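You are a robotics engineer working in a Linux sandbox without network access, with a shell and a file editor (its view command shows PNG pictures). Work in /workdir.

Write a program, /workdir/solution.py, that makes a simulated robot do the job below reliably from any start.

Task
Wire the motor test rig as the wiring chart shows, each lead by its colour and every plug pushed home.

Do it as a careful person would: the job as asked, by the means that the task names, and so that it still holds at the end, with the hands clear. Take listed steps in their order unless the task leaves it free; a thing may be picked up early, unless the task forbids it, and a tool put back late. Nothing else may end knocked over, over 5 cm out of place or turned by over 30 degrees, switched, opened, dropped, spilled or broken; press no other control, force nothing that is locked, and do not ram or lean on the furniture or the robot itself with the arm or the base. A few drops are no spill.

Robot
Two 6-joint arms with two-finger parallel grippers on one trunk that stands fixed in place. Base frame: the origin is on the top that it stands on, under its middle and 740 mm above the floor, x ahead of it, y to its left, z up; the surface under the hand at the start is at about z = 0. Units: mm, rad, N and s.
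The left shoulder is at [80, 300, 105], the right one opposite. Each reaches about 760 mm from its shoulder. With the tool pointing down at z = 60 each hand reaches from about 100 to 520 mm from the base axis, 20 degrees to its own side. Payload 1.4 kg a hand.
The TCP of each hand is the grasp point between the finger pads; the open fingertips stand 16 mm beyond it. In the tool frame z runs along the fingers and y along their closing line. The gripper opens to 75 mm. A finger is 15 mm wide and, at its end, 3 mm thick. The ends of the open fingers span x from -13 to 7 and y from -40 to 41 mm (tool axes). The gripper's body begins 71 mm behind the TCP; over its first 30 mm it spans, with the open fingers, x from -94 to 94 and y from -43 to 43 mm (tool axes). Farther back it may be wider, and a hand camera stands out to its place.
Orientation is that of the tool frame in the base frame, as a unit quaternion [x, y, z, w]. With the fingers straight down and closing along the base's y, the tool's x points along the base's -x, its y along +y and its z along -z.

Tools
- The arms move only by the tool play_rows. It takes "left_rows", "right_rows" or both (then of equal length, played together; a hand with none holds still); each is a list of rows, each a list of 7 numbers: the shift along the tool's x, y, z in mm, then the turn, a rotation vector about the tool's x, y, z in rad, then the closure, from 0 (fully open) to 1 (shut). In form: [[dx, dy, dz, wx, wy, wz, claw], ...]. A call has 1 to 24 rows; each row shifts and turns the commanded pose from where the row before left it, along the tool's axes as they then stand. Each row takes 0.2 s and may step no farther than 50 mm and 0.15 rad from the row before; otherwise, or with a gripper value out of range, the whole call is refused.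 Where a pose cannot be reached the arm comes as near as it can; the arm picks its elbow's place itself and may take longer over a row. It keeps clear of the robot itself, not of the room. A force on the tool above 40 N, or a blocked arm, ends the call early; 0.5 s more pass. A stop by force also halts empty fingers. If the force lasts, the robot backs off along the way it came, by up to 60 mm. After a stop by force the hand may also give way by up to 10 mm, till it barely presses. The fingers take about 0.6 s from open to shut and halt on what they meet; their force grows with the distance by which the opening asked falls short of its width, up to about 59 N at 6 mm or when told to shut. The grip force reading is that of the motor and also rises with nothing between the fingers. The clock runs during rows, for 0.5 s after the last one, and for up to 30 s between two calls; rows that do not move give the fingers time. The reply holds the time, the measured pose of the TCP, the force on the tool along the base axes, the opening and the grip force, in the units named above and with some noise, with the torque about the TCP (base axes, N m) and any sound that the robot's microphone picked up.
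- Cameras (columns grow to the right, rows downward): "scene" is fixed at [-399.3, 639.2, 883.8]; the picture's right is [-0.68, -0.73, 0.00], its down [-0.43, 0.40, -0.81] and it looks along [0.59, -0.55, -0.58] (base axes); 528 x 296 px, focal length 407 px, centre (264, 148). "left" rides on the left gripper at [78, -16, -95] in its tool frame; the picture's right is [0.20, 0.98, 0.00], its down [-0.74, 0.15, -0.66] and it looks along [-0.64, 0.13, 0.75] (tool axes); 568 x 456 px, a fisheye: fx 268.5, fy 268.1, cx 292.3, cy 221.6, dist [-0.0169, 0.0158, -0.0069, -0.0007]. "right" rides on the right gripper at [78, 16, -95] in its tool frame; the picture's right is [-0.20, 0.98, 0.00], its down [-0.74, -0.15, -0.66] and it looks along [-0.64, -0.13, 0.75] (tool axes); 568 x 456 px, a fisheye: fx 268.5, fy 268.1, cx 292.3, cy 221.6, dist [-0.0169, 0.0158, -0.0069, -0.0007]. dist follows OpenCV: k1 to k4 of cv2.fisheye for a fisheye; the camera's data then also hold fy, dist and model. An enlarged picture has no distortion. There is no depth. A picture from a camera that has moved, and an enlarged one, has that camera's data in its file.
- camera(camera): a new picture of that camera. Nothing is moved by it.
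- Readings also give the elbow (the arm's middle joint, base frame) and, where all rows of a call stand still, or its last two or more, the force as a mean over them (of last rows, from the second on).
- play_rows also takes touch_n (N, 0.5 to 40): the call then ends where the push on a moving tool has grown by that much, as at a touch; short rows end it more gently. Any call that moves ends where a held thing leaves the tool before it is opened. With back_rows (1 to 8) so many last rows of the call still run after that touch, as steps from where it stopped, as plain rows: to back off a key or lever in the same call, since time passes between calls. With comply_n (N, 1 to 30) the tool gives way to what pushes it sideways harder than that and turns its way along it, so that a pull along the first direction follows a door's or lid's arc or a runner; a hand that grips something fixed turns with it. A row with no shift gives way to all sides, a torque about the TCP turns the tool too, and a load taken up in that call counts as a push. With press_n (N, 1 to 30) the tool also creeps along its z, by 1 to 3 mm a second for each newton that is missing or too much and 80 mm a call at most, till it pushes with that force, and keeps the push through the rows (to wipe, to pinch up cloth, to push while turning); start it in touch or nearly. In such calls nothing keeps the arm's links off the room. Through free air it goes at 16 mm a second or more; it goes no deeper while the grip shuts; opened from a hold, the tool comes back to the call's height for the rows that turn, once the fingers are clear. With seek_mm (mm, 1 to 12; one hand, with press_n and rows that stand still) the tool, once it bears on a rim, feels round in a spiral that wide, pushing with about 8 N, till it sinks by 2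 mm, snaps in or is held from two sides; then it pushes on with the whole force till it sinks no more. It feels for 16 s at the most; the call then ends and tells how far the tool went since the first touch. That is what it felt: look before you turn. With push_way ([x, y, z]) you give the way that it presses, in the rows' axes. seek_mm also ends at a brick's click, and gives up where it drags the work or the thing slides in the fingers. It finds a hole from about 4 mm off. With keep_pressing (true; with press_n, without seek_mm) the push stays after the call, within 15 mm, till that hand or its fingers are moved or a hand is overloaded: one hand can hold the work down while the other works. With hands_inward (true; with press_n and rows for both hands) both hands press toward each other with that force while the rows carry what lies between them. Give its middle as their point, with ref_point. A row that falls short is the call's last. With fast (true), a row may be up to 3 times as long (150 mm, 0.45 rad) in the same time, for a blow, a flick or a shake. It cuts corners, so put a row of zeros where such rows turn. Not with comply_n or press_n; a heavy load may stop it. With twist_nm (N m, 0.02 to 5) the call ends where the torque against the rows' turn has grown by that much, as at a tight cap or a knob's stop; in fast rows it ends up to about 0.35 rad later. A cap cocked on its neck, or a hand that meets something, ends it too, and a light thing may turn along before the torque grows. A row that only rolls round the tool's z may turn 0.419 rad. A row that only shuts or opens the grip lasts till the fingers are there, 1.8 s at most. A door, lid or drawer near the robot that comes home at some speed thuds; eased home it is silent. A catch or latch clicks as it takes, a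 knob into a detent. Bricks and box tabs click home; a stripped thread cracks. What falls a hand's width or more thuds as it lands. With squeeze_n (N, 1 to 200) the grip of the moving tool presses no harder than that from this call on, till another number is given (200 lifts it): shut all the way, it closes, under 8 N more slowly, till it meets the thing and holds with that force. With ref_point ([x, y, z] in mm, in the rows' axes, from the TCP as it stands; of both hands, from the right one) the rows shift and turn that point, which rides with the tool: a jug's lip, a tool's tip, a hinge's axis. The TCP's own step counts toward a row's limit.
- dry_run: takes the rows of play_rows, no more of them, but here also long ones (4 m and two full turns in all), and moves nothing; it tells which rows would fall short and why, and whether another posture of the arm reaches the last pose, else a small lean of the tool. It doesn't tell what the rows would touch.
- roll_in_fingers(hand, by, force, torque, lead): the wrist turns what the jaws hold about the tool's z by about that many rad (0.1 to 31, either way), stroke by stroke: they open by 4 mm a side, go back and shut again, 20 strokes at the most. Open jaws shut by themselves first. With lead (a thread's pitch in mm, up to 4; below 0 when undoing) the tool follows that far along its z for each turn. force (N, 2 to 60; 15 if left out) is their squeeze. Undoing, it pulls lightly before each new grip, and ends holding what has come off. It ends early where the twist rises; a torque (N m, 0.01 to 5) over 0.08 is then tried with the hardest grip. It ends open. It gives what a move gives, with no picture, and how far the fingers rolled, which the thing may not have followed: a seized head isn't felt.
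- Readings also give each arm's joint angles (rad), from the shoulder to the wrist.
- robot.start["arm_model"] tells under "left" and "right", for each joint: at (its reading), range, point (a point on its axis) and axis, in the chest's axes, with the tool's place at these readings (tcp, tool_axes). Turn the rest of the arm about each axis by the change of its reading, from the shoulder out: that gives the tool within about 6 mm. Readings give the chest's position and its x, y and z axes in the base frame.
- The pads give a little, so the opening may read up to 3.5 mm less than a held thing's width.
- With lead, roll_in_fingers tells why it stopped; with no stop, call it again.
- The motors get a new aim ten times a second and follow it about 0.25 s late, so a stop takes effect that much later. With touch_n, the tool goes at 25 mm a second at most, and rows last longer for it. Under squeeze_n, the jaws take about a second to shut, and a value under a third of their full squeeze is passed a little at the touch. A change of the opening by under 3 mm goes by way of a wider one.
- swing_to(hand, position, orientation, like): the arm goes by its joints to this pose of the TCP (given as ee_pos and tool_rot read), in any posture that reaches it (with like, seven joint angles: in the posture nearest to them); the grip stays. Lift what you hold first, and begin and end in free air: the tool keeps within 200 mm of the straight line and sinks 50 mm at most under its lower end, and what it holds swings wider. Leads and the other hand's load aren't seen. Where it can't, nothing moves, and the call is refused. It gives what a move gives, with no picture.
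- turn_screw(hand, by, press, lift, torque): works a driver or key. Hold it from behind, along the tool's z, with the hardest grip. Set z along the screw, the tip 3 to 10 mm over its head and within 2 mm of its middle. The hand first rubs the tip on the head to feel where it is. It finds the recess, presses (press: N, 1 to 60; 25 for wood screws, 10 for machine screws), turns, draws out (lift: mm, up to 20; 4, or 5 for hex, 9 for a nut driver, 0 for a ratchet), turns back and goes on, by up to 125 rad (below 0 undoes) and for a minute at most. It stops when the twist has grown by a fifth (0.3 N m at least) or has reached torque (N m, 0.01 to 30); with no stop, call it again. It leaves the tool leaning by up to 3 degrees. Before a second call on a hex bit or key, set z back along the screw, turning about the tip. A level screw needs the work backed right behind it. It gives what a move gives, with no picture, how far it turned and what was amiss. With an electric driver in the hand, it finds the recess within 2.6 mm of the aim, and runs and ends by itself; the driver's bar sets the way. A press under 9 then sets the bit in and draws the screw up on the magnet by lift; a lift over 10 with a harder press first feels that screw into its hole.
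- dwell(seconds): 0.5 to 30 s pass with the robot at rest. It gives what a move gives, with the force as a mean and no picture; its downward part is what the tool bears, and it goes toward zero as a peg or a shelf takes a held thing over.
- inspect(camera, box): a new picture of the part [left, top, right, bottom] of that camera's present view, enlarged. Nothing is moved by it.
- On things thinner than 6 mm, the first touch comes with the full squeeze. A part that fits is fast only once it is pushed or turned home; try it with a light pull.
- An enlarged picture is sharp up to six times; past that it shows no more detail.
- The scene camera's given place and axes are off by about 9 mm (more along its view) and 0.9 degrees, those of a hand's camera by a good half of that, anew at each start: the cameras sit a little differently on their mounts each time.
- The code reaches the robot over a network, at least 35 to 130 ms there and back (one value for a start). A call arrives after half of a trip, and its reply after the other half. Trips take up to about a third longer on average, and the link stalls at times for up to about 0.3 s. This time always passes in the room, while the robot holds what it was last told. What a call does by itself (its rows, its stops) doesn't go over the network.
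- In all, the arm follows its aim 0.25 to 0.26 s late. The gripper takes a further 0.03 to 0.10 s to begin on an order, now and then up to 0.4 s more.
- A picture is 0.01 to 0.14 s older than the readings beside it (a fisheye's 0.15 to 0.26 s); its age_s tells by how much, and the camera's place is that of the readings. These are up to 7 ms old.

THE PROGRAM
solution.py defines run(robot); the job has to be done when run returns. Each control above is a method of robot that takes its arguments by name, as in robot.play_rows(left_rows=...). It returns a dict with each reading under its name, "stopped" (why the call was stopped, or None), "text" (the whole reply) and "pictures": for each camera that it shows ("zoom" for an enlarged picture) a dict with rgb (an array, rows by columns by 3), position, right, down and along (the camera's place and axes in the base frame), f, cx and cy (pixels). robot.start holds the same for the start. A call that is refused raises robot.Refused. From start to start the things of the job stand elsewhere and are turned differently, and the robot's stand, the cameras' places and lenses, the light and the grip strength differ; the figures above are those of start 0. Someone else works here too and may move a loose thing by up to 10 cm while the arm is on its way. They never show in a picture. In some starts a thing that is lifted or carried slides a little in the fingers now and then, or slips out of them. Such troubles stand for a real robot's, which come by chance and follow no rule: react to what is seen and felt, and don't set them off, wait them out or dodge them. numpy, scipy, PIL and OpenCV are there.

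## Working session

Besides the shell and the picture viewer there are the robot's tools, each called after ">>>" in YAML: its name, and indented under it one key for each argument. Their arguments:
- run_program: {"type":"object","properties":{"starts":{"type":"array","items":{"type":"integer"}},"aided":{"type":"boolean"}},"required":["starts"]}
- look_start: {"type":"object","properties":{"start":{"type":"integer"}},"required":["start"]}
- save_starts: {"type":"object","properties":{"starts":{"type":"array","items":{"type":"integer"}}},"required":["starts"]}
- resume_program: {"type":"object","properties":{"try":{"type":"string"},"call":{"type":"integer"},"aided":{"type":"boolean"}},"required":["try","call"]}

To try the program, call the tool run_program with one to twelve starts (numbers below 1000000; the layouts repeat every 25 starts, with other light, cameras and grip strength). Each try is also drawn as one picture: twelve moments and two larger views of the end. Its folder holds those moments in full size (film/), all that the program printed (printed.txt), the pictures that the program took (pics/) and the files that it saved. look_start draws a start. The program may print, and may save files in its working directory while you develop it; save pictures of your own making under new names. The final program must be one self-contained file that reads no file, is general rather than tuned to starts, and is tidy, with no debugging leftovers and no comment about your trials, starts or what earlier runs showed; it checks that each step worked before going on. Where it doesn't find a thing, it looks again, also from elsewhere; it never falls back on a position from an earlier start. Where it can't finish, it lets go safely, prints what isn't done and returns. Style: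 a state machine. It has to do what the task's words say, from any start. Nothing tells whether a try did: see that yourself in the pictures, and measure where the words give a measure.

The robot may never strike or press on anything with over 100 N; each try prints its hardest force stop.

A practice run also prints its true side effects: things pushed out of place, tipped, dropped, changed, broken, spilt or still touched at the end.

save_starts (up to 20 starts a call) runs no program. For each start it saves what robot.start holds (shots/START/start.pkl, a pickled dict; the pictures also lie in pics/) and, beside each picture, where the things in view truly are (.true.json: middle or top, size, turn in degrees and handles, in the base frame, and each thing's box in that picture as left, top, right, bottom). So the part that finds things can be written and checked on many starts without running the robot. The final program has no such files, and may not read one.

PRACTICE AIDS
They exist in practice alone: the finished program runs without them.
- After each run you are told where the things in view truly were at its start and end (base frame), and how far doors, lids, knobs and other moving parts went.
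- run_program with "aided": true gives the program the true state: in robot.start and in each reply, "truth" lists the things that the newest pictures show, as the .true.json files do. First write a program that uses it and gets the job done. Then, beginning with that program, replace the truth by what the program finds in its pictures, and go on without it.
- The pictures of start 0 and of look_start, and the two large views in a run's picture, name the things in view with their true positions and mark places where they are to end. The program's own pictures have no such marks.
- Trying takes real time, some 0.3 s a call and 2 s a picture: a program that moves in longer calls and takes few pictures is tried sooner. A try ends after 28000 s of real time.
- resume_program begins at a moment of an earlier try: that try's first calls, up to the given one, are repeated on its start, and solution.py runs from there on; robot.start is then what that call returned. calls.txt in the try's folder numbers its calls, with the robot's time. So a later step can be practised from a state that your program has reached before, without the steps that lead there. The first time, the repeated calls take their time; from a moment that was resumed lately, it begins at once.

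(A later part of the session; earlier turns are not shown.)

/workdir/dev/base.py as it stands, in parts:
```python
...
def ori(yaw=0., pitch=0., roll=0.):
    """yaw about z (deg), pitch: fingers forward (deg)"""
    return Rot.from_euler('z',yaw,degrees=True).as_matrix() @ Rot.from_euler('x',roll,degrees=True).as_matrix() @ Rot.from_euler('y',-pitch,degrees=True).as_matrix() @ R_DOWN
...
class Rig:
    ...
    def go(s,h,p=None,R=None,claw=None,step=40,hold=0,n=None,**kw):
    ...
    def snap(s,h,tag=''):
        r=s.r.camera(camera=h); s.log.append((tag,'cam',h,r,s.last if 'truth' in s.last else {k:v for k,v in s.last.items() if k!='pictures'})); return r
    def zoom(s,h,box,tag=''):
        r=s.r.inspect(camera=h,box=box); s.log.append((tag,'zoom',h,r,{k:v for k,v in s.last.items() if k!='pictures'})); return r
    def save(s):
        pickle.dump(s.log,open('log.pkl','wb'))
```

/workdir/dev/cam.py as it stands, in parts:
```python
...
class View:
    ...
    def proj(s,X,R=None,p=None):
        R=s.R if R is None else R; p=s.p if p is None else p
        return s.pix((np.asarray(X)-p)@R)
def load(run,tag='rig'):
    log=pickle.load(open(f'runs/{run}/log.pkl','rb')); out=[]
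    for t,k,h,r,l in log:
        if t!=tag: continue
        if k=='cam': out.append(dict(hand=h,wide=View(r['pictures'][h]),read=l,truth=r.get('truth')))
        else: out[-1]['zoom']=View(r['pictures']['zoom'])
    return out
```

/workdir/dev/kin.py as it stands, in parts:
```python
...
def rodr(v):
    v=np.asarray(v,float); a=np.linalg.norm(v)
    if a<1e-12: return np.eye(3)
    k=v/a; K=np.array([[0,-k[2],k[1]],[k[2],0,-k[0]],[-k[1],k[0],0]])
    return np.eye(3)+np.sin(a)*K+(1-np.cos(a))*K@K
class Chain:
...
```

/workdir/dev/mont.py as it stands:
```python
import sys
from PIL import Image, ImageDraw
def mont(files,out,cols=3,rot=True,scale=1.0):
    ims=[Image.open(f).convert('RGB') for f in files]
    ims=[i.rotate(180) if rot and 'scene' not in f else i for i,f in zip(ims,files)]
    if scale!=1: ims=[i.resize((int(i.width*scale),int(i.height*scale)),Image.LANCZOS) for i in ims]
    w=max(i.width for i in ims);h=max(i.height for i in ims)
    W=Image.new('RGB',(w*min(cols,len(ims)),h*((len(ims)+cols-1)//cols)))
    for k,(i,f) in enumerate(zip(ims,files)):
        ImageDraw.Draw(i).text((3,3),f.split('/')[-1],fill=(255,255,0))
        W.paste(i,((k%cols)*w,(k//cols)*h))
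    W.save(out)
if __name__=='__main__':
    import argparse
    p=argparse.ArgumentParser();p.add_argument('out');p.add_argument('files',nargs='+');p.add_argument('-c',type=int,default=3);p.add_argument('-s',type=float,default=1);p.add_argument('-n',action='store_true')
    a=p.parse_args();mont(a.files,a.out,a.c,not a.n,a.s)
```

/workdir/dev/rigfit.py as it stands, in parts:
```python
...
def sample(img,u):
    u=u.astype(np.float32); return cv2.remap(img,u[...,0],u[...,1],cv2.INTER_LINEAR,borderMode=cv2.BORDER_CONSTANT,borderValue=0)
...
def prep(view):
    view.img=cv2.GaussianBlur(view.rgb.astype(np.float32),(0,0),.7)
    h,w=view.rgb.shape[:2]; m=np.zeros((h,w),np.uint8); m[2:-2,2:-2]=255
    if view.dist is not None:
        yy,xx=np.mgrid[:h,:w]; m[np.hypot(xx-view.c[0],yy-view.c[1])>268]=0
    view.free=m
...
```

```bash
cd /workdir; cat > tmp/t2.py <<'EOF'
import sys,time; sys.path.insert(0,'dev')
from rigfit import *
from scipy.optimize import least_squares
np.set_printoptions(suppress=True,linewidth=200)
out=pickle.load(open('tmp/pnp.pkl','rb'))
for run in out:
    D=load(run); st=pickle.load(open(f"shots/{run.split('start')[1]}/start.pkl",'rb')); CH={h:Chain(st['arm_model'][h]) for h in ('left','right')}
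    M=[m for m in out[run] if m[4]>330]
    def pred(x,i,model):
        d=D[i]; h=d['hand']; C=CH[h]; q=np.array(d['read'][h+'_joint angles'])[C.idx]; a=x[3:][:20] if h=='left' else x[23:]
        p,R,J=C.fk(q,True); dq=a[:6].copy()
        g=J[2]/400
        if 's' in model: dq[1:4]+=a[12:15]*g[1:4]
        if 'b' in model and i>0 and D[i-1]['hand']==h: dq+=np.sign(q-np.array(D[i-1]['read'][h+'_joint angles'])[C.idx])*np.r_[a[15:20],0]
        p2,R2=C.fk(q+dq); w=d['wide']; pc=R.T@(w.p-p); Rc=R.T@w.R
        if 'm' in model: pc=pc+a[6:9]*50; Rc=rodr(a[9:12]/5)@Rc
        Rr=rodr([0,0,x[2]]); return Rr.T@R2@Rc,Rr.T@(p2+R2@pc-[x[0],x[1],0])
    for model in ('','m','ms','msb'):
        def f(x,raw=False):
            r=[]
            for i,R,p,H,n in M:
                Rp,pp=pred(x,i,model); e=np.r_[pp-p,Rot.from_matrix(Rp@R.T).as_rotvec()]
                W=np.linalg.inv(np.linalg.inv(H)+np.diag(np.array([.5,.5,.5,.002,.002,.002])**2)); r.append(e*[1,1,1,57.3,57.3,57.3] if raw else np.linalg.cholesky(W).T@e)
            return np.array(r) if raw else np.r_[np.ravel(r),x[3:]/.06]
        x=np.zeros(43); x[:2]=D[M[3][0]]['wide'].p[:2]-M[3][2][:2]
        s=least_squares(f,x,x_scale=np.r_[50,50,np.ones(41)*.1],max_nfev=8); e=f(s.x,True)
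        print(run,model,round(s.cost,1),'rms',e.std(0).round(2),'rig',s.x[:2].round(1),np.degrees(s.x[2]).round(2))
        if model in('ms','msb'):
            for a in (s.x[3:23],s.x[23:]): print('     dq',np.degrees(a[:6]).round(2),'mount',(a[6:9]*50).round(1),np.degrees(a[9:12]/5).round(2),'sag',np.degrees(a[12:15]).round(2),'bl',np.degrees(a[15:]).round(2))
EOF
python3 tmp/t2.py
```

```text
005_start0  236.4 rms [1.86 2.08 1.35 0.26 0.31 0.12] rig [444.2 238.8] -0.3
005_start0 m 97.6 rms [1.18 0.84 1.48 0.21 0.34 0.14] rig [455.6 234. ] -1.44
005_start0 ms 78.4 rms [1.19 0.66 1.39 0.14 0.34 0.14] rig [454.1 234.6] -1.35
     dq [ 0.84 -0.35 -0.56 -3.85 -1.82 -1.74] mount [-9.2 -0.4  0.7] [-0.26  0.2   0.21] sag [-1.13 -1.97 -0.9 ] bl [ 0. -0.  0.  0. -0.]
     dq [-1.51  0.28 -1.35  1.3  -0.11 -2.16] mount [-3.5  3.6 -4.7] [ 0.39 -0.44 -0.55] sag [-0.51 -1.28  0.11] bl [0. 0. 0. 0. 0.]
005_start0 msb 55.6 rms [1.06 0.58 1.27 0.12 0.35 0.1 ] rig [450.8 237.7] -0.94
     dq [ 0.71 -1.38  0.16 -3.98 -1.69 -1.54] mount [-8.  -0.6 -0.6] [-0.21  0.02  0.22] sag [-1.87 -1.85 -0.51] bl [ 0.16 -0.05  0.04  0.15 -0.12]
     dq [-1.02  0.24 -0.82  1.31 -0.08 -2.06] mount [-4.2  3.7 -4.1] [ 0.33 -0.67 -0.57] sag [-0.58 -0.55 -0.92] bl [-0.08 -0.06  0.    0.02 -0.17]
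006_start12  146.1 rms [1.61 1.49 1.92 0.24 0.46 0.13] rig [435.9 161.7] 1.79
006_start12 m 85.5 rms [1.02 0.61 1.4  0.23 0.3  0.1 ] rig [430.4 167. ] 2.78
006_start12 ms 58.3 rms [1.01 0.55 1.35 0.15 0.34 0.09] rig [425.8 169.8] 3.28
     dq [-3.59 -3.9   2.16  5.66  0.96  4.21] mount [5.9 1.1 1.9] [ 0.55  0.09 -0.4 ] sag [-2.46 -1.48 -1.8 ] bl [ 0.  0. -0. -0. -0.]
     dq [ 3.15  0.19 -1.97 -1.17 -0.42  4.33] mount [-1.4 -1.5  3.8] [-0.22 -0.47  0.32] sag [-0.82 -2.29 -0.22] bl [0. 0. 0. 0. 0.]
006_start12 msb 42.6 rms [0.92 0.48 1.19 0.12 0.32 0.08] rig [425.8 170.9] 3.39
     dq [-3.74 -3.79  2.68  5.65  1.04  4.28] mount [4.9 0.7 0.3] [ 0.71  0.05 -0.34] sag [-2.15 -1.66  0.57] bl [-0.05  0.16 -0.02  0.17  0.  ]
     dq [ 3.36  0.25 -1.7  -1.23 -0.3   4.41] mount [-1.7 -1.4  4.7] [-0.32 -0.63  0.3 ] sag [-0.81 -1.76 -1.7 ] bl [-0.08 -0.06 -0.03  0.01 -0.16]
006_start9  90.6 rms [0.95 1.05 1.18 0.15 0.27 0.13] rig [451.4 338.8] -0.48
006_start9 m 46.2 rms [0.81 0.34 0.89 0.13 0.23 0.11] rig [447.4 338. ] -0.76
006_start9 ms 39.3 rms [0.81 0.31 0.87 0.09 0.22 0.11] rig [446.8 337.6] -0.78
     dq [ 1.27 -0.07 -0.23 -0.63  1.41  1.73] mount [ 1.5  1.  -4.6] [ 0.15  0.01 -0.2 ] sag [-0.38 -0.83  0.3 ] bl [ 0.  0. -0. -0. -0.]
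     dq [-0.    0.01 -0.76  1.22  2.5  -4.8 ] mount [ 4.6  0.6 -4. ] [-0.27  0.04 -0.18] sag [-0.53 -1.9   0.27] bl [0. 0. 0. 0. 0.]
006_start9 msb 32.6 rms [0.71 0.3  0.83 0.1  0.24 0.09] rig [445.6 338.9] -0.69
     dq [ 1.28 -0.41  0.34 -0.58  1.45  1.76] mount [ 1.9  1.3 -4.5] [ 0.2  -0.1  -0.24] sag [-0.62 -0.24  0.05] bl [ 0.08 -0.03 -0.02  0.01 -0.08]
     dq [ 0.19 -0.05 -0.21  1.23  2.51 -4.67] mount [ 4.4  0.8 -3.7] [-0.28 -0.1  -0.21] sag [-0.62 -1.17 -0.37] bl [-0.04 -0.04  0.03  0.   -0.1 ]
006_start3  224.6 rms [2.37 1.47 1.68 0.23 0.46 0.16] rig [469.1 222.1] -3.3
006_start3 m 70.1 rms [0.82 0.49 1.22 0.19 0.32 0.14] rig [459.9 230.6] -2.02
006_start3 ms 54.3 rms [0.88 0.47 1.16 0.13 0.3  0.13] rig [458.7 230.4] -2.02
     dq [ 1.63 -0.22 -1.5  -3.18 -0.53  4.52] mount [  2.    1.7 -10.8] [-0.49  0.02 -0.42] sag [-0.74 -1.75  0.48] bl [ 0.  0. -0.  0.  0.]
     dq [-2.44 -0.34 -0.75  0.86 -0.84 -0.8 ] mount [-4.7 -2.7  0.6] [-0.57 -0.44  0.21] sag [-0.75 -1.46  0.16] bl [0. 0. 0. 0. 0.]
006_start3 msb 39.1 rms [0.87 0.4  1.07 0.11 0.31 0.09] rig [458.6 231.3] -1.99
     dq [ 1.66 -0.32 -2.04 -2.49 -0.51  4.49] mount [ 2.7  2.  -8.5] [-0.41 -0.15 -0.46] sag [-0.73 -1.99  1.  ] bl [ 0.13 -0.   -0.03 -0.12 -0.12]
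     dq [-2.28 -0.3  -0.5   0.92 -0.79 -0.64] mount [-5.  -2.4  1.1] [-0.62 -0.62  0.16] sag [-0.76 -1.01 -0.58] bl [-0.07 -0.04 -0.01 -0.   -0.13]
```

```bash
cd /workdir; cat > tmp/t3.py <<'EOF'
import sys,time; sys.path.insert(0,'dev')
from rigfit import *
out=pickle.load(open('tmp/pnp.pkl','rb'))
ims=[]
for run,idx in (('005_start0',(4,7,2)),('006_start9',(4,7,15))):
    D=load(run)
    for i,R,p,H,n in out[run]:
        if i not in idx: continue
        z=D[i]['zoom']; res=.25
        G=np.stack(np.broadcast_arrays(np.arange(10,-150,-res)[:,None],np.arange(p[1]+110,p[1]-110,-res)[None],5.5),-1)
        im=sample(z.rgb,z.proj(G,R,p)); ims.append(im)
cv2.imwrite('tmp/a.png',np.vstack([np.hstack(ims[0:2]),np.hstack(ims[3:5])])[...,::-1])
EOF
python3 tmp/t3.py
```

```text
(no output)
```

View /workdir/tmp/a.png

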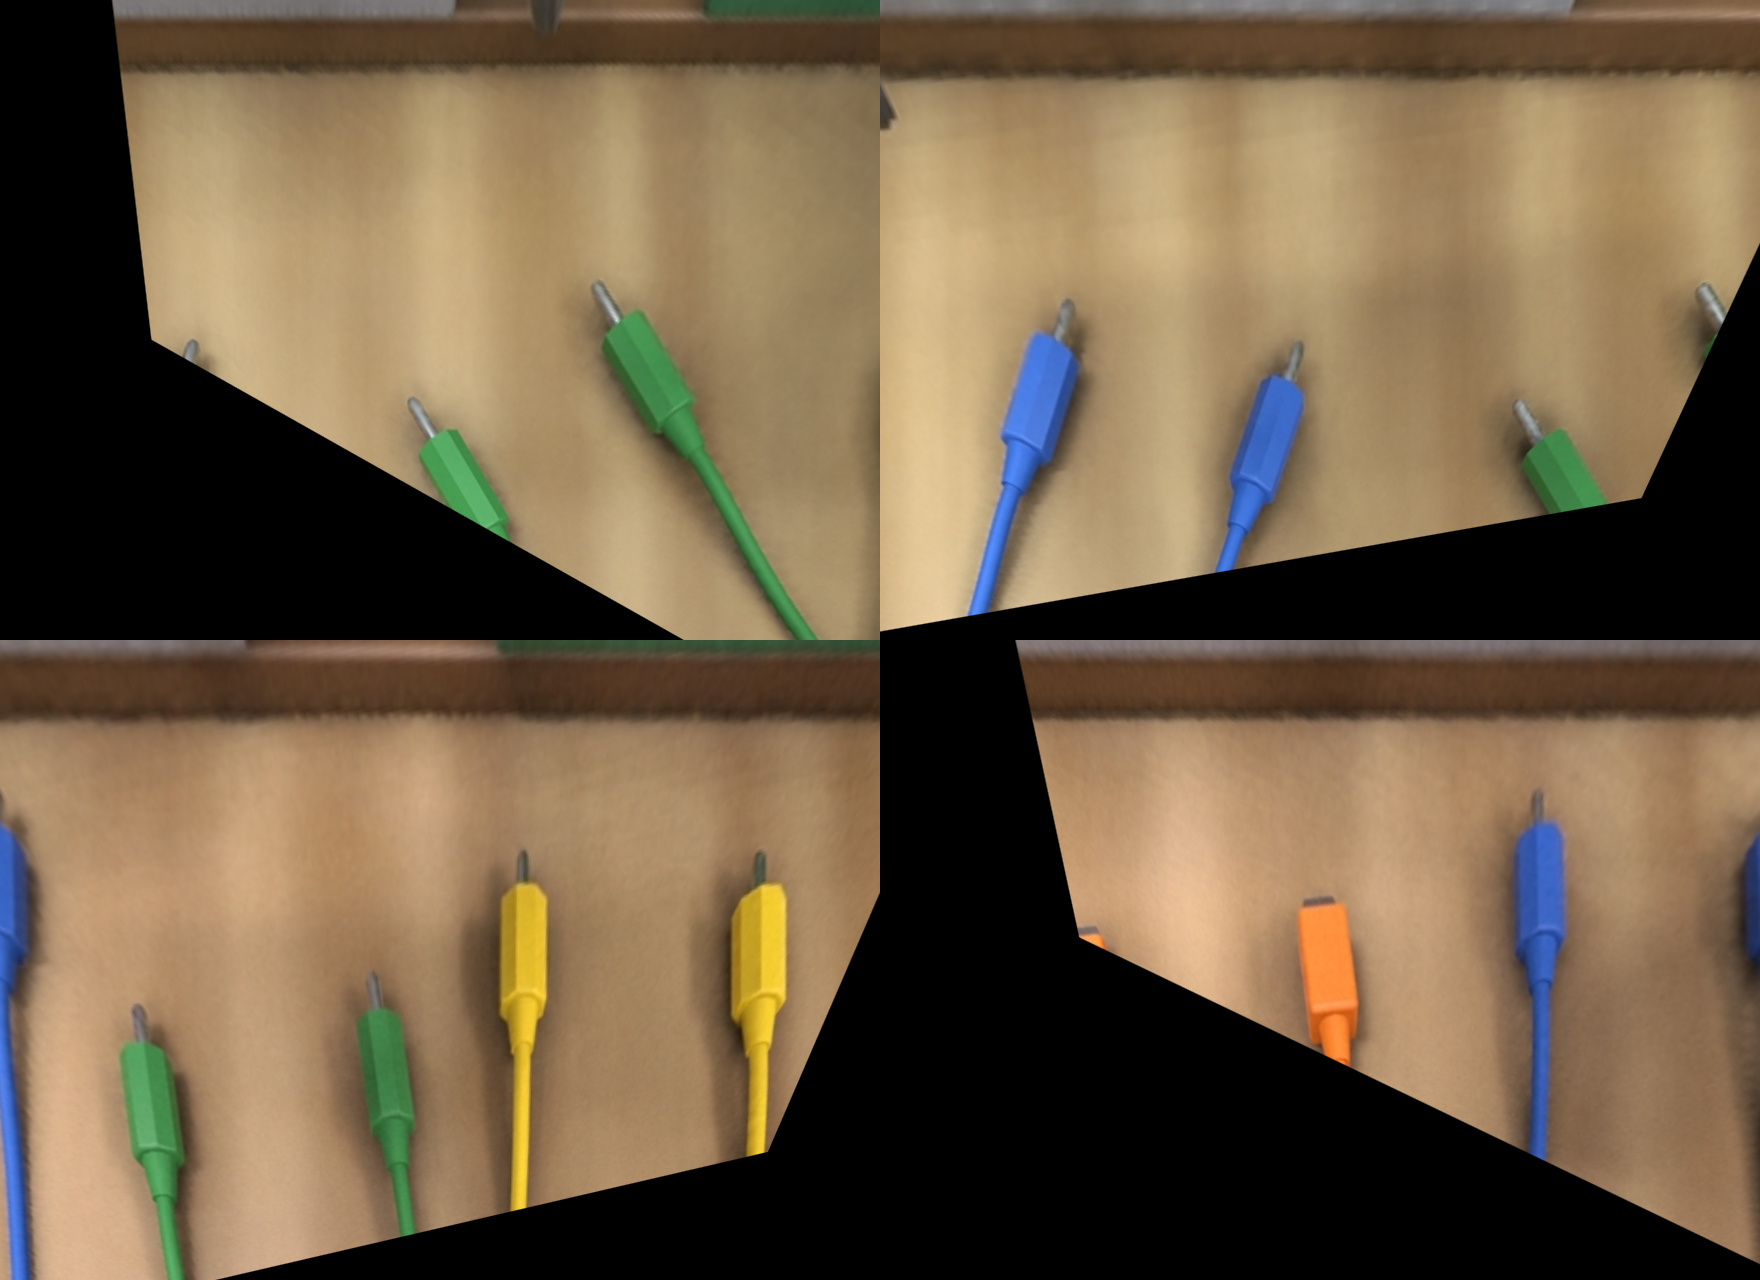

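```bash
cd /workdir; cat > tmp/t4.py <<'EOF'
import sys,time; sys.path.insert(0,'dev')
from rigfit import *
tiles=[];P=np.zeros((900,900,3),np.uint8);P2=np.zeros((900,900,3),np.uint8)
for s in range(25):
    st=pickle.load(open(f'shots/{s}/start.pkl','rb'))
    for h in ('left','right'):
        v=View(st['pictures'][h]); prep(v)
        G=np.stack(np.broadcast_arrays(np.arange(425,280,-1.)[:,None],np.arange(v.p[1]+(60 if h=='left' else 260),v.p[1]+(60 if h=='left' else 260)-400,-1.)[None],5.5),-1)
        u=v.proj(G); im=sample(v.img,u); ok=sample(v.free,u)>250
        L=np.log(im+8); c=np.stack([L[...,0]-L[...,1],L[...,2]-L[...,1],L.mean(2)],-1)
        wood=ok&(c[...,0]>0.05)&(c[...,0]<.6)&(c[...,1]<-.1); m=np.median(c[wood],0); print(s,h,m.round(2),np.median(im[wood],0).round()) if s<8 else 0
        d=(c-m)[ok]; col=im[ok]
        k=np.random.rand(len(d))<.5
        x=np.clip((d[k,0]*250+450).astype(int),0,899); y=np.clip((450-d[k,1]*250).astype(int),0,899); P[y,x]=col[k]
        y=np.clip((250-d[k,2]*250).astype(int),0,899); x=np.clip((d[k,1]*250+450).astype(int),0,899); P2[y,x]=col[k]
        tiles.append(im*ok[...,None])
for Q in (P,P2):
  for t in np.arange(-1.5,1.6,.5):
    cv2.line(Q,(int(450+t*250),0),(int(450+t*250),899),(60,60,60));cv2.line(Q,(0,int((450 if Q is P else 250)-t*250)),(899,int((450 if Q is P else 250)-t*250)),(60,60,60))
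cv2.imwrite('tmp/a.png',np.hstack([P,P2])[...,::-1])
cv2.imwrite('tmp/b.png',np.vstack([np.hstack(tiles[i:i+5]) for i in range(0,50,5)])[...,::-1])
EOF
python3 tmp/t4.py
```

```text
0 left [ 0.23 -0.32  4.86] [160. 124.  88.]
0 right [ 0.14 -0.26  4.9 ] [155. 132. 100.]
1 left [ 0.15 -0.26  4.96] [164. 139. 105.]
1 right [ 0.15 -0.23  4.89] [153. 130.  99.]
2 left [ 0.22 -0.34  4.96] [178. 139.  97.]
2 right [ 0.15 -0.28  4.75] [133. 112.  83.]
3 left [ 0.14 -0.21  4.7 ] [123. 105.  82.]
3 right [ 0.16 -0.25  4.63] [117.  98.  74.]
4 left [ 0.18 -0.28  4.84] [149. 123.  90.]
4 right [ 0.13 -0.23  4.72] [126. 108.  83.]
5 left [ 0.21 -0.31  4.85] [156. 123.  88.]
5 right [ 0.19 -0.29  4.76] [139. 113.  81.]
6 left [ 0.21 -0.31  4.71] [135. 107.  76.]
6 right [ 0.23 -0.28  4.7 ] [133. 104.  76.]
7 left [ 0.21 -0.35  4.69] [134. 106.  72.]
7 right [ 0.2  -0.31  4.75] [140. 112.  79.][ WARN:0@1.894] global loadsave.cpp:1063 imwrite_ Unsupported depth image for selected encoder is fallbacked to CV_8U.
```

View /workdir/tmp/a.png

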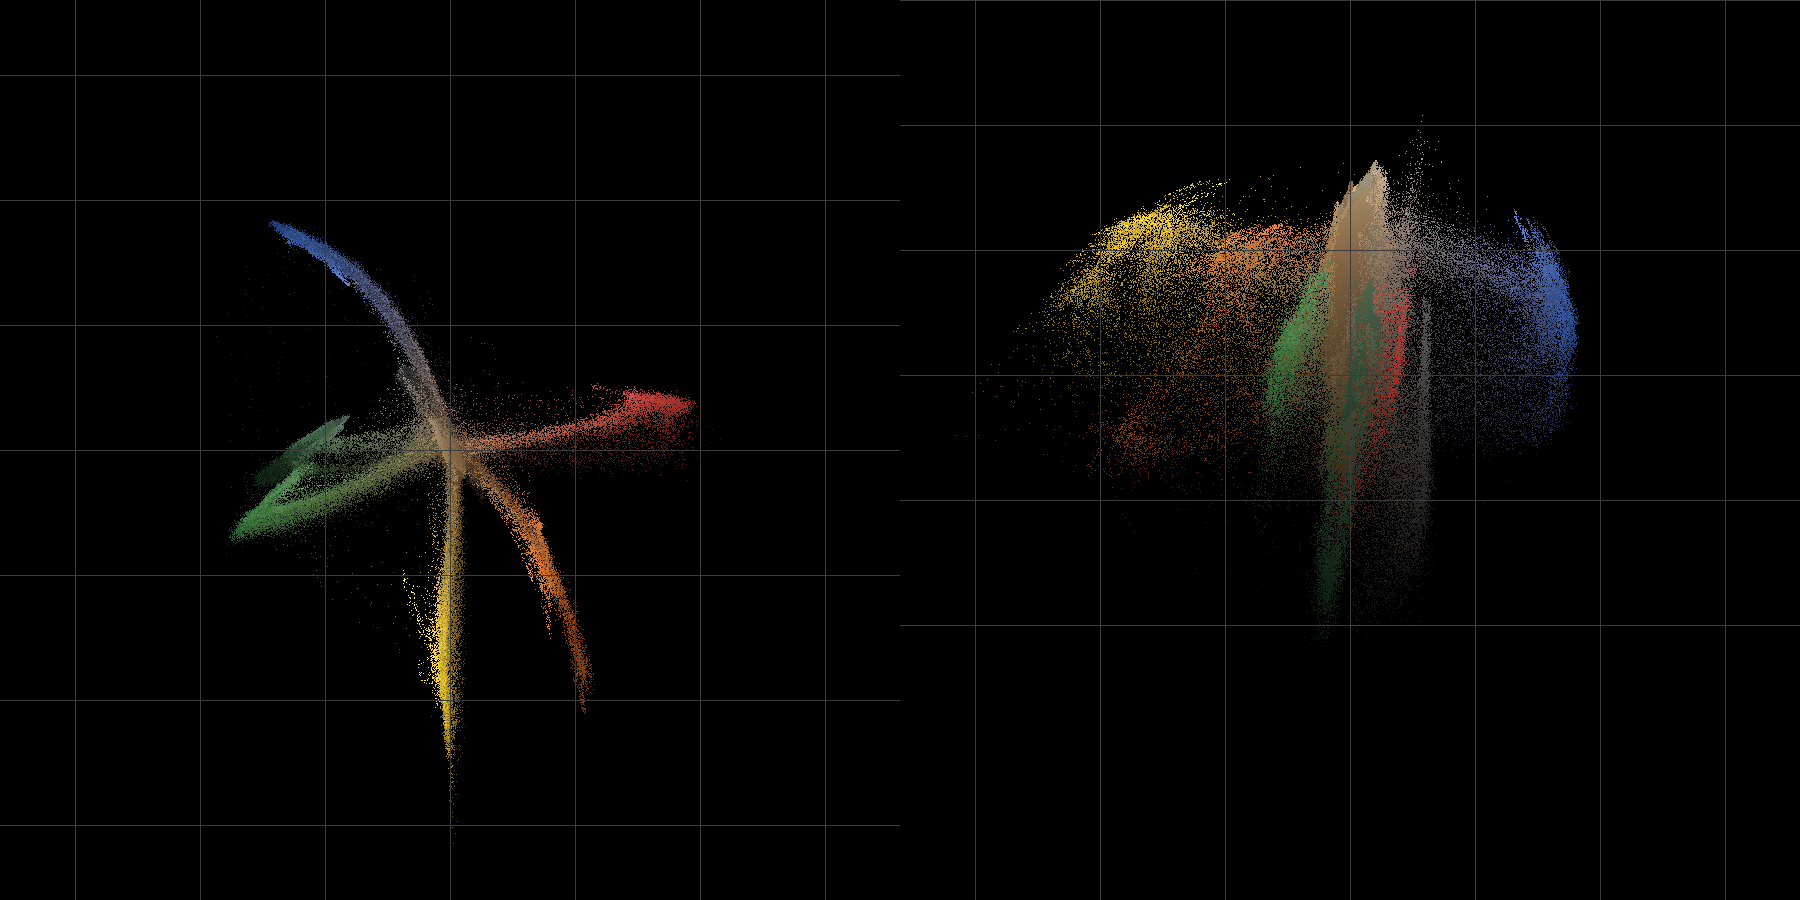

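View /workdir/tmp/b.png

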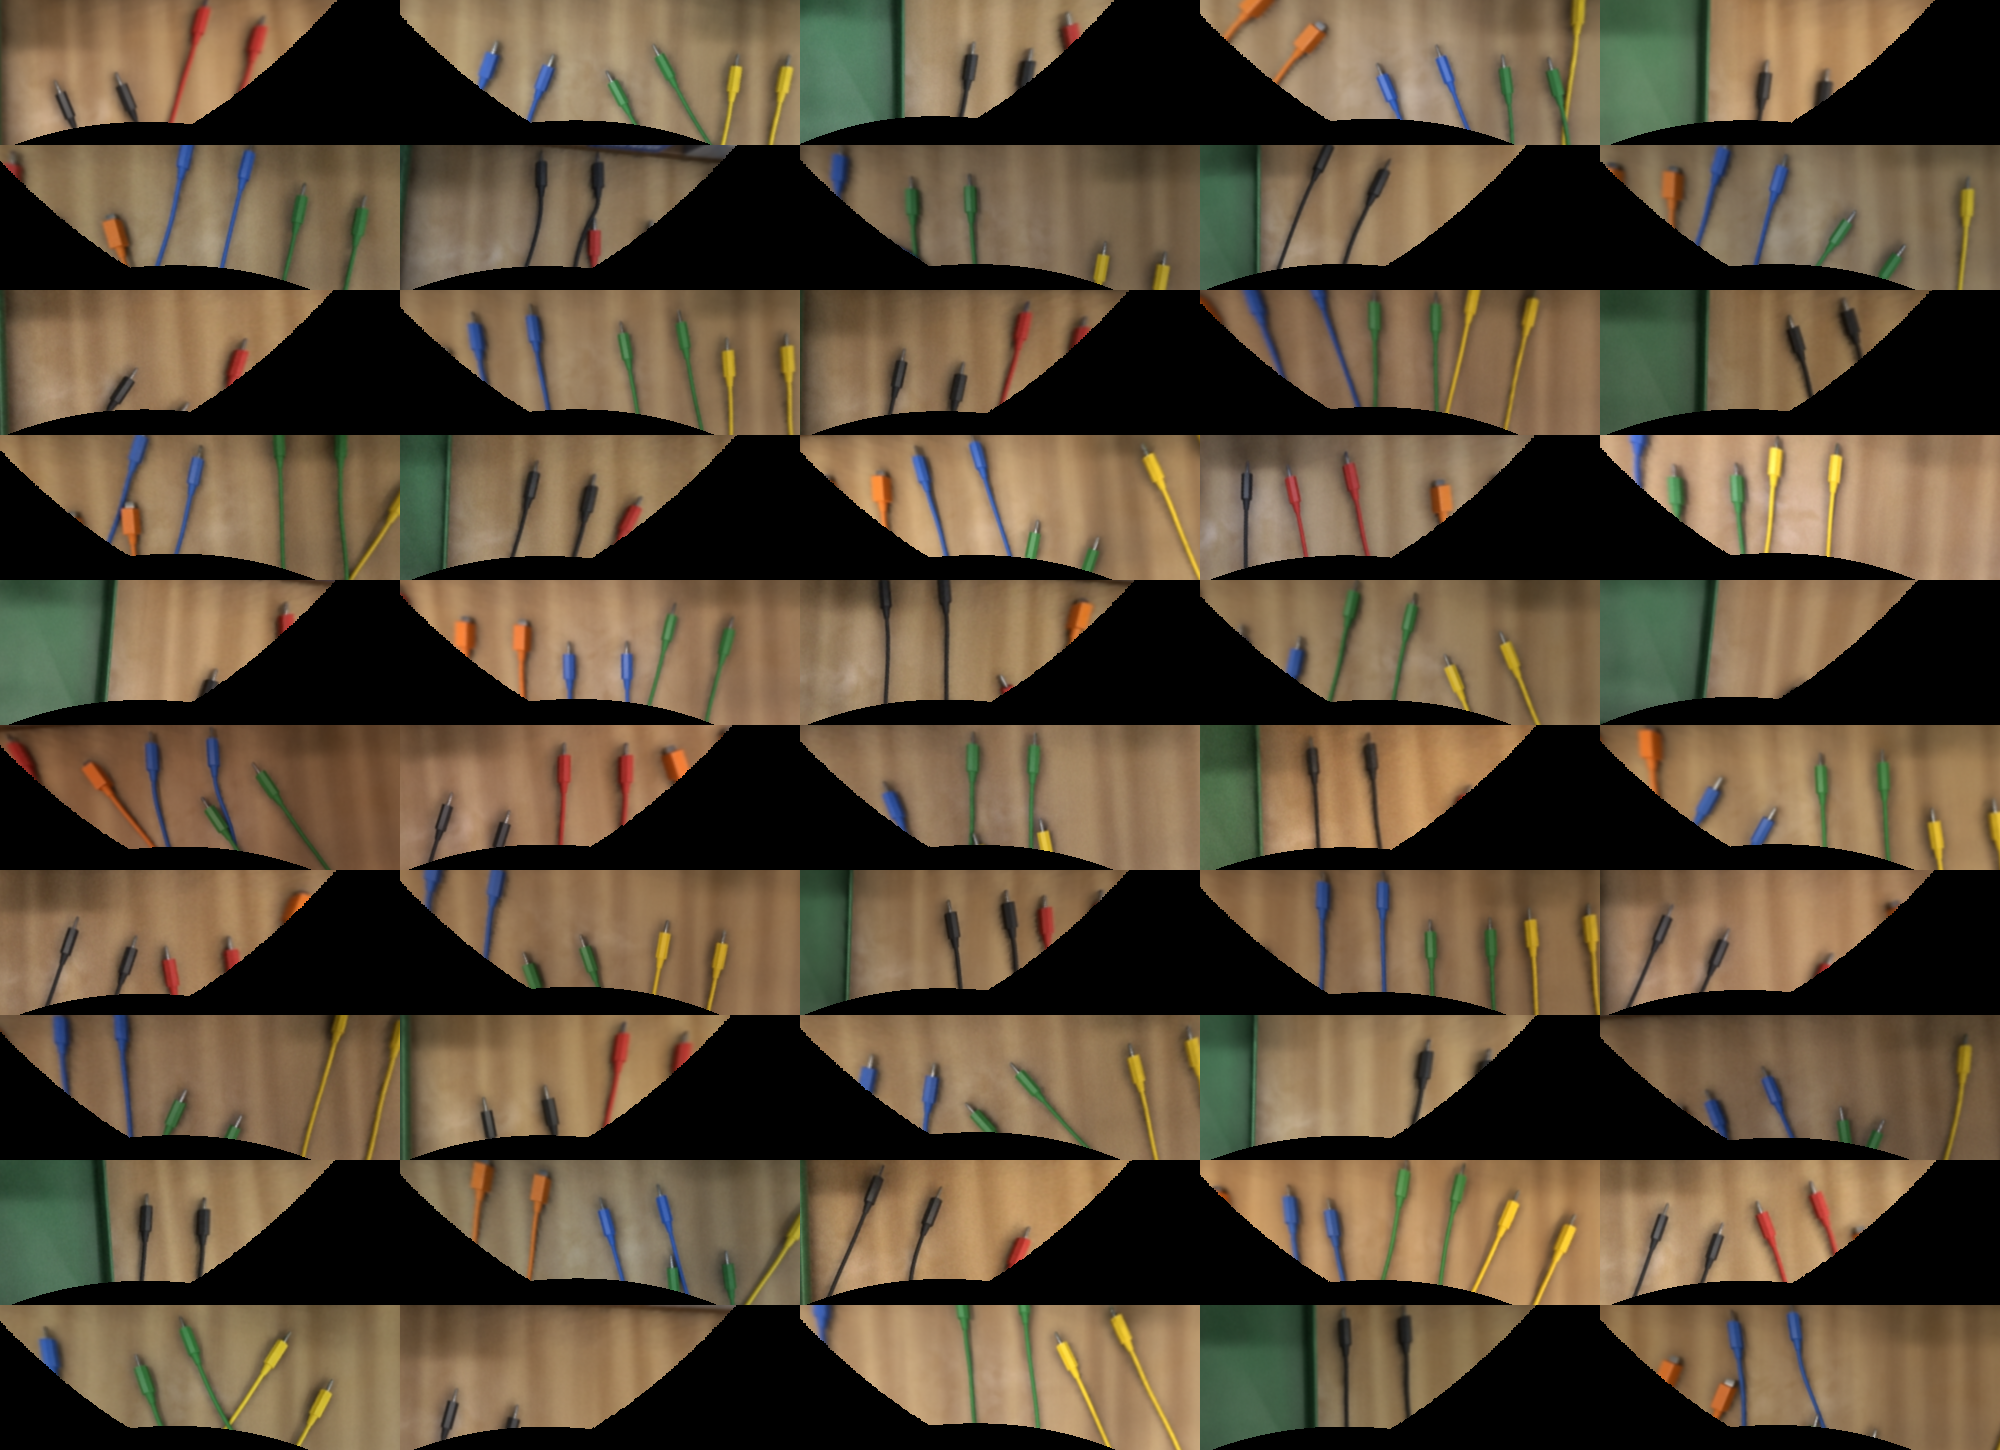

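```bash
cd /workdir; cat > dev/e3.py <<'EOF'
def run(robot):
    g=Rig(robot)
    g.go('left',[300,380,130],ori(0,25),hold=2)
    for claw in (0,0.5,0.85):
        g.go('right',[300,-200,120],ori(0,15),claw=claw,hold=5)
        g.snap('right','tip')
        if claw==0:
            g.zoom('right',[165,150,255,240],'tip'); g.zoom('right',[315,120,405,210],'tip')
        g.zoom('right',[180,80,390,290],'tip')
    g.go('right',[330,-100,110],ori(0,25),claw=1-11/75,hold=2)
    g.go('left',[300,250,150],ori(0,25),claw=1,hold=2)
    g.go('left',[320,180,150],ori(-90,40),hold=2)
    g.snap('left','side')
    g.zoom('left',[180,60,400,280],'side')
    g.go('left',[320,120,200],ori(-90,40),hold=2)
    g.snap('left','side')
    g.zoom('left',[180,60,400,280],'side')
    g.go('right',[300,-400,130],ori(0,25),claw=0,hold=2)
    g.go('left',[330,70,70],ori(-90,0),claw=0,hold=2)
    g.snap('left','plug')
    g.zoom('left',[200,0,380,180],'plug')
    g.go('left',[360,-60,50],ori(-100,0),claw=0,hold=2)
    g.snap('left','plug')
    g.zoom('left',[200,0,380,180],'plug')
    g.go('left',[360,-50,45],ori(-100,25),claw=0,hold=2)
    g.snap('left','plug')
    g.zoom('left',[200,50,380,230],'plug')
    g.save()
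EOF
cat dev/base.py dev/e3.py > solution.py
```

```text
(no output)
```

>>> run_program:
  starts: [0]

```text
start 0: the program ran to its end; ended at 29 s after 30 calls; force stops 0; side effects: none; picture: runs/007_start0/film.png
truly, at the start (base frame, mm): red lead middle [291.0, 144.0, 4.0]; red plug middle [415.0, 137.0, 6.0], turned -107.0 degrees; red plug middle [396.0, 80.0, 6.0], turned -109.0 degrees; black lead middle [224.0, 207.0, 3.0]; black plug middle [335.0, 275.0, 6.0], turned -69.0 degrees; black plug middle [341.0, 216.0, 6.0], turned -70.0 degrees; orange lead middle [252.0, -19.0, 4.0]; orange plug middle [327.0, 34.0, 6.0], turned -74.0 degrees; orange plug middle [343.0, -24.0, 6.0], turned -76.0 degrees; yellow lead middle [247.0, -370.0, 4.0]; yellow plug middle [355.0, -356.0, 6.0], turned -96.0 degrees; yellow plug middle [357.0, -408.0, 6.0], turned -98.0 degrees; blue lead middle [244.0, -95.0, 5.0]; blue plug middle [359.0, -104.0, 6.0], turned -107.0 degrees; blue plug middle [348.0, -161.0, 6.0], turned -109.0 degrees; green lead middle [260.0, -315.0, 3.0]
truly, at the end (base frame, mm): red lead middle [291.0, 144.0, 4.0]; red plug middle [415.0, 137.0, 6.0], turned -107.0 degrees; red plug middle [396.0, 80.0, 6.0], turned -109.0 degrees; black lead middle [224.0, 207.0, 3.0]; black plug middle [335.0, 275.0, 6.0], turned -69.0 degrees; black plug middle [341.0, 216.0, 6.0], turned -70.0 degrees; orange lead middle [252.0, -19.0, 4.0]; orange plug middle [327.0, 34.0, 6.0], turned -74.0 degrees; orange plug middle [343.0, -24.0, 6.0], turned -76.0 degrees; yellow lead middle [247.0, -370.0, 4.0]; yellow plug middle [355.0, -356.0, 6.0], turned -96.0 degrees; yellow plug middle [357.0, -408.0, 6.0], turned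 -98.0 degrees; blue lead middle [244.0, -95.0, 5.0]; blue plug middle [359.0, -104.0, 6.0], turned -107.0 degrees; blue plug middle [348.0, -161.0, 6.0], turned -109.0 degrees; green lead middle [260.0, -315.0, 3.0]
t=1.8 left cmd [300. 380. 130.] [-0. 25.  0.] got [301.7 379.3 127.6] [ 0.34 24.82 -0.07] F [1.5, 1.4, 1.0] w 75.0 g 0.0 stop None pics [] real 1.6
t=4.3 right cmd [ 300. -200.  120.] [-0. 15.  0.] got [ 301.1 -199.5  120.1] [ 0.48 14.71  0.17] F [2.6, 0.5, 0.8] w 75.0 g 0.1 stop None pics [] real 2.2
t=7.0 right cmd [ 300. -200.  120.] [-0. 15.  0.] got [ 300.6 -199.4  119.9] [ 0.2  14.93 -0.26] F [2.5, -0.6, 0.8] w 38.1 g 0.1 stop None pics [] real 1.6
t=9.3 right cmd [ 300. -200.  120.] [-0. 15.  0.] got [ 301.4 -199.6  119.8] [ 1.100e-01  1.495e+01 -1.000e-02] F [-1.8, -0.8, -1.0] w 11.1 g 0.1 stop None pics [] real 1.7
t=11.3 right cmd [ 330. -100.  110.] [-0. 25.  0.] got [ 330.6 -100.2  111.9] [ 0.5  24.96  0.12] F [-2.1, -2.4, -1.4] w 11.1 g 0.1 stop None pics [] real 1.2
t=13.1 left cmd [300. 250. 150.] [-0. 25.  0.] got [299.5 248.2 150.8] [-0.05 24.96 -0.22] F [1.8, -0.1, 0.9] w 0.0 g 45.4 stop None pics [] real 1.5
t=17.0 left cmd [320. 180. 150.] [-90.  40.   0.] got [320.9 180.9 149.9] [-8.977e+01  4.002e+01 -8.000e-02] F [-0.3, -0.9, 0.9] w 0.0 g 44.9 stop None pics [] real 3.7
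t=18.7 left cmd [320. 120. 200.] [-90.  40.   0.] got [319.  118.8 198.9] [-9.010e+01  4.031e+01 -5.000e-02] F [-1.5, -0.8, -1.9] w 0.0 g 44.9 stop None pics [] real 1.1
t=21.7 right cmd [ 300. -400.  130.] [-0. 25.  0.] got [ 299.8 -402.   132.6] [-0.27 25.07 -0.17] F [-1.5, 1.0, -0.6] w 74.6 g 0.1 stop None pics [] real 1.9
t=23.9 left cmd [330.  70.  70.] [-90.  -0.   0.] got [332.4  68.2  70.2] [-9.016e+01  8.000e-02  8.000e-02] F [-1.2, 1.0, 0.4] w 75.0 g 0.1 stop None pics [] real 1.7
t=26.1 left cmd [360. -60.  50.] [-100.   -0.    0.] got [359.  -58.6  49.7] [-99.82   0.38   0.28] F [1.9, -3.0, 2.3] w 75.0 g 0.0 stop None pics [] real 1.6
t=28.2 left cmd [360. -50.  45.] [-100.   25.    0.] got [360.6 -49.7  44.7] [-9.964e+01  2.492e+01 -3.000e-02] F [-0.7, 0.6, -1.2] w 75.0 g 0.1 stop None pics [] real 1.4
```

```bash
cd /workdir; R=$(ls -d runs/* | tail -1); echo $R; python3 dev/mont.py tmp/a.png $(ls $R/pics/*zoom.png | head -6) -c 3; python3 dev/mont.py tmp/b.png $(ls $R/pics/*_left.png | tail -5 | head -2) $(ls $R/pics/*zoom.png | tail -4) -c 3
```

```text
runs/007_start0
```

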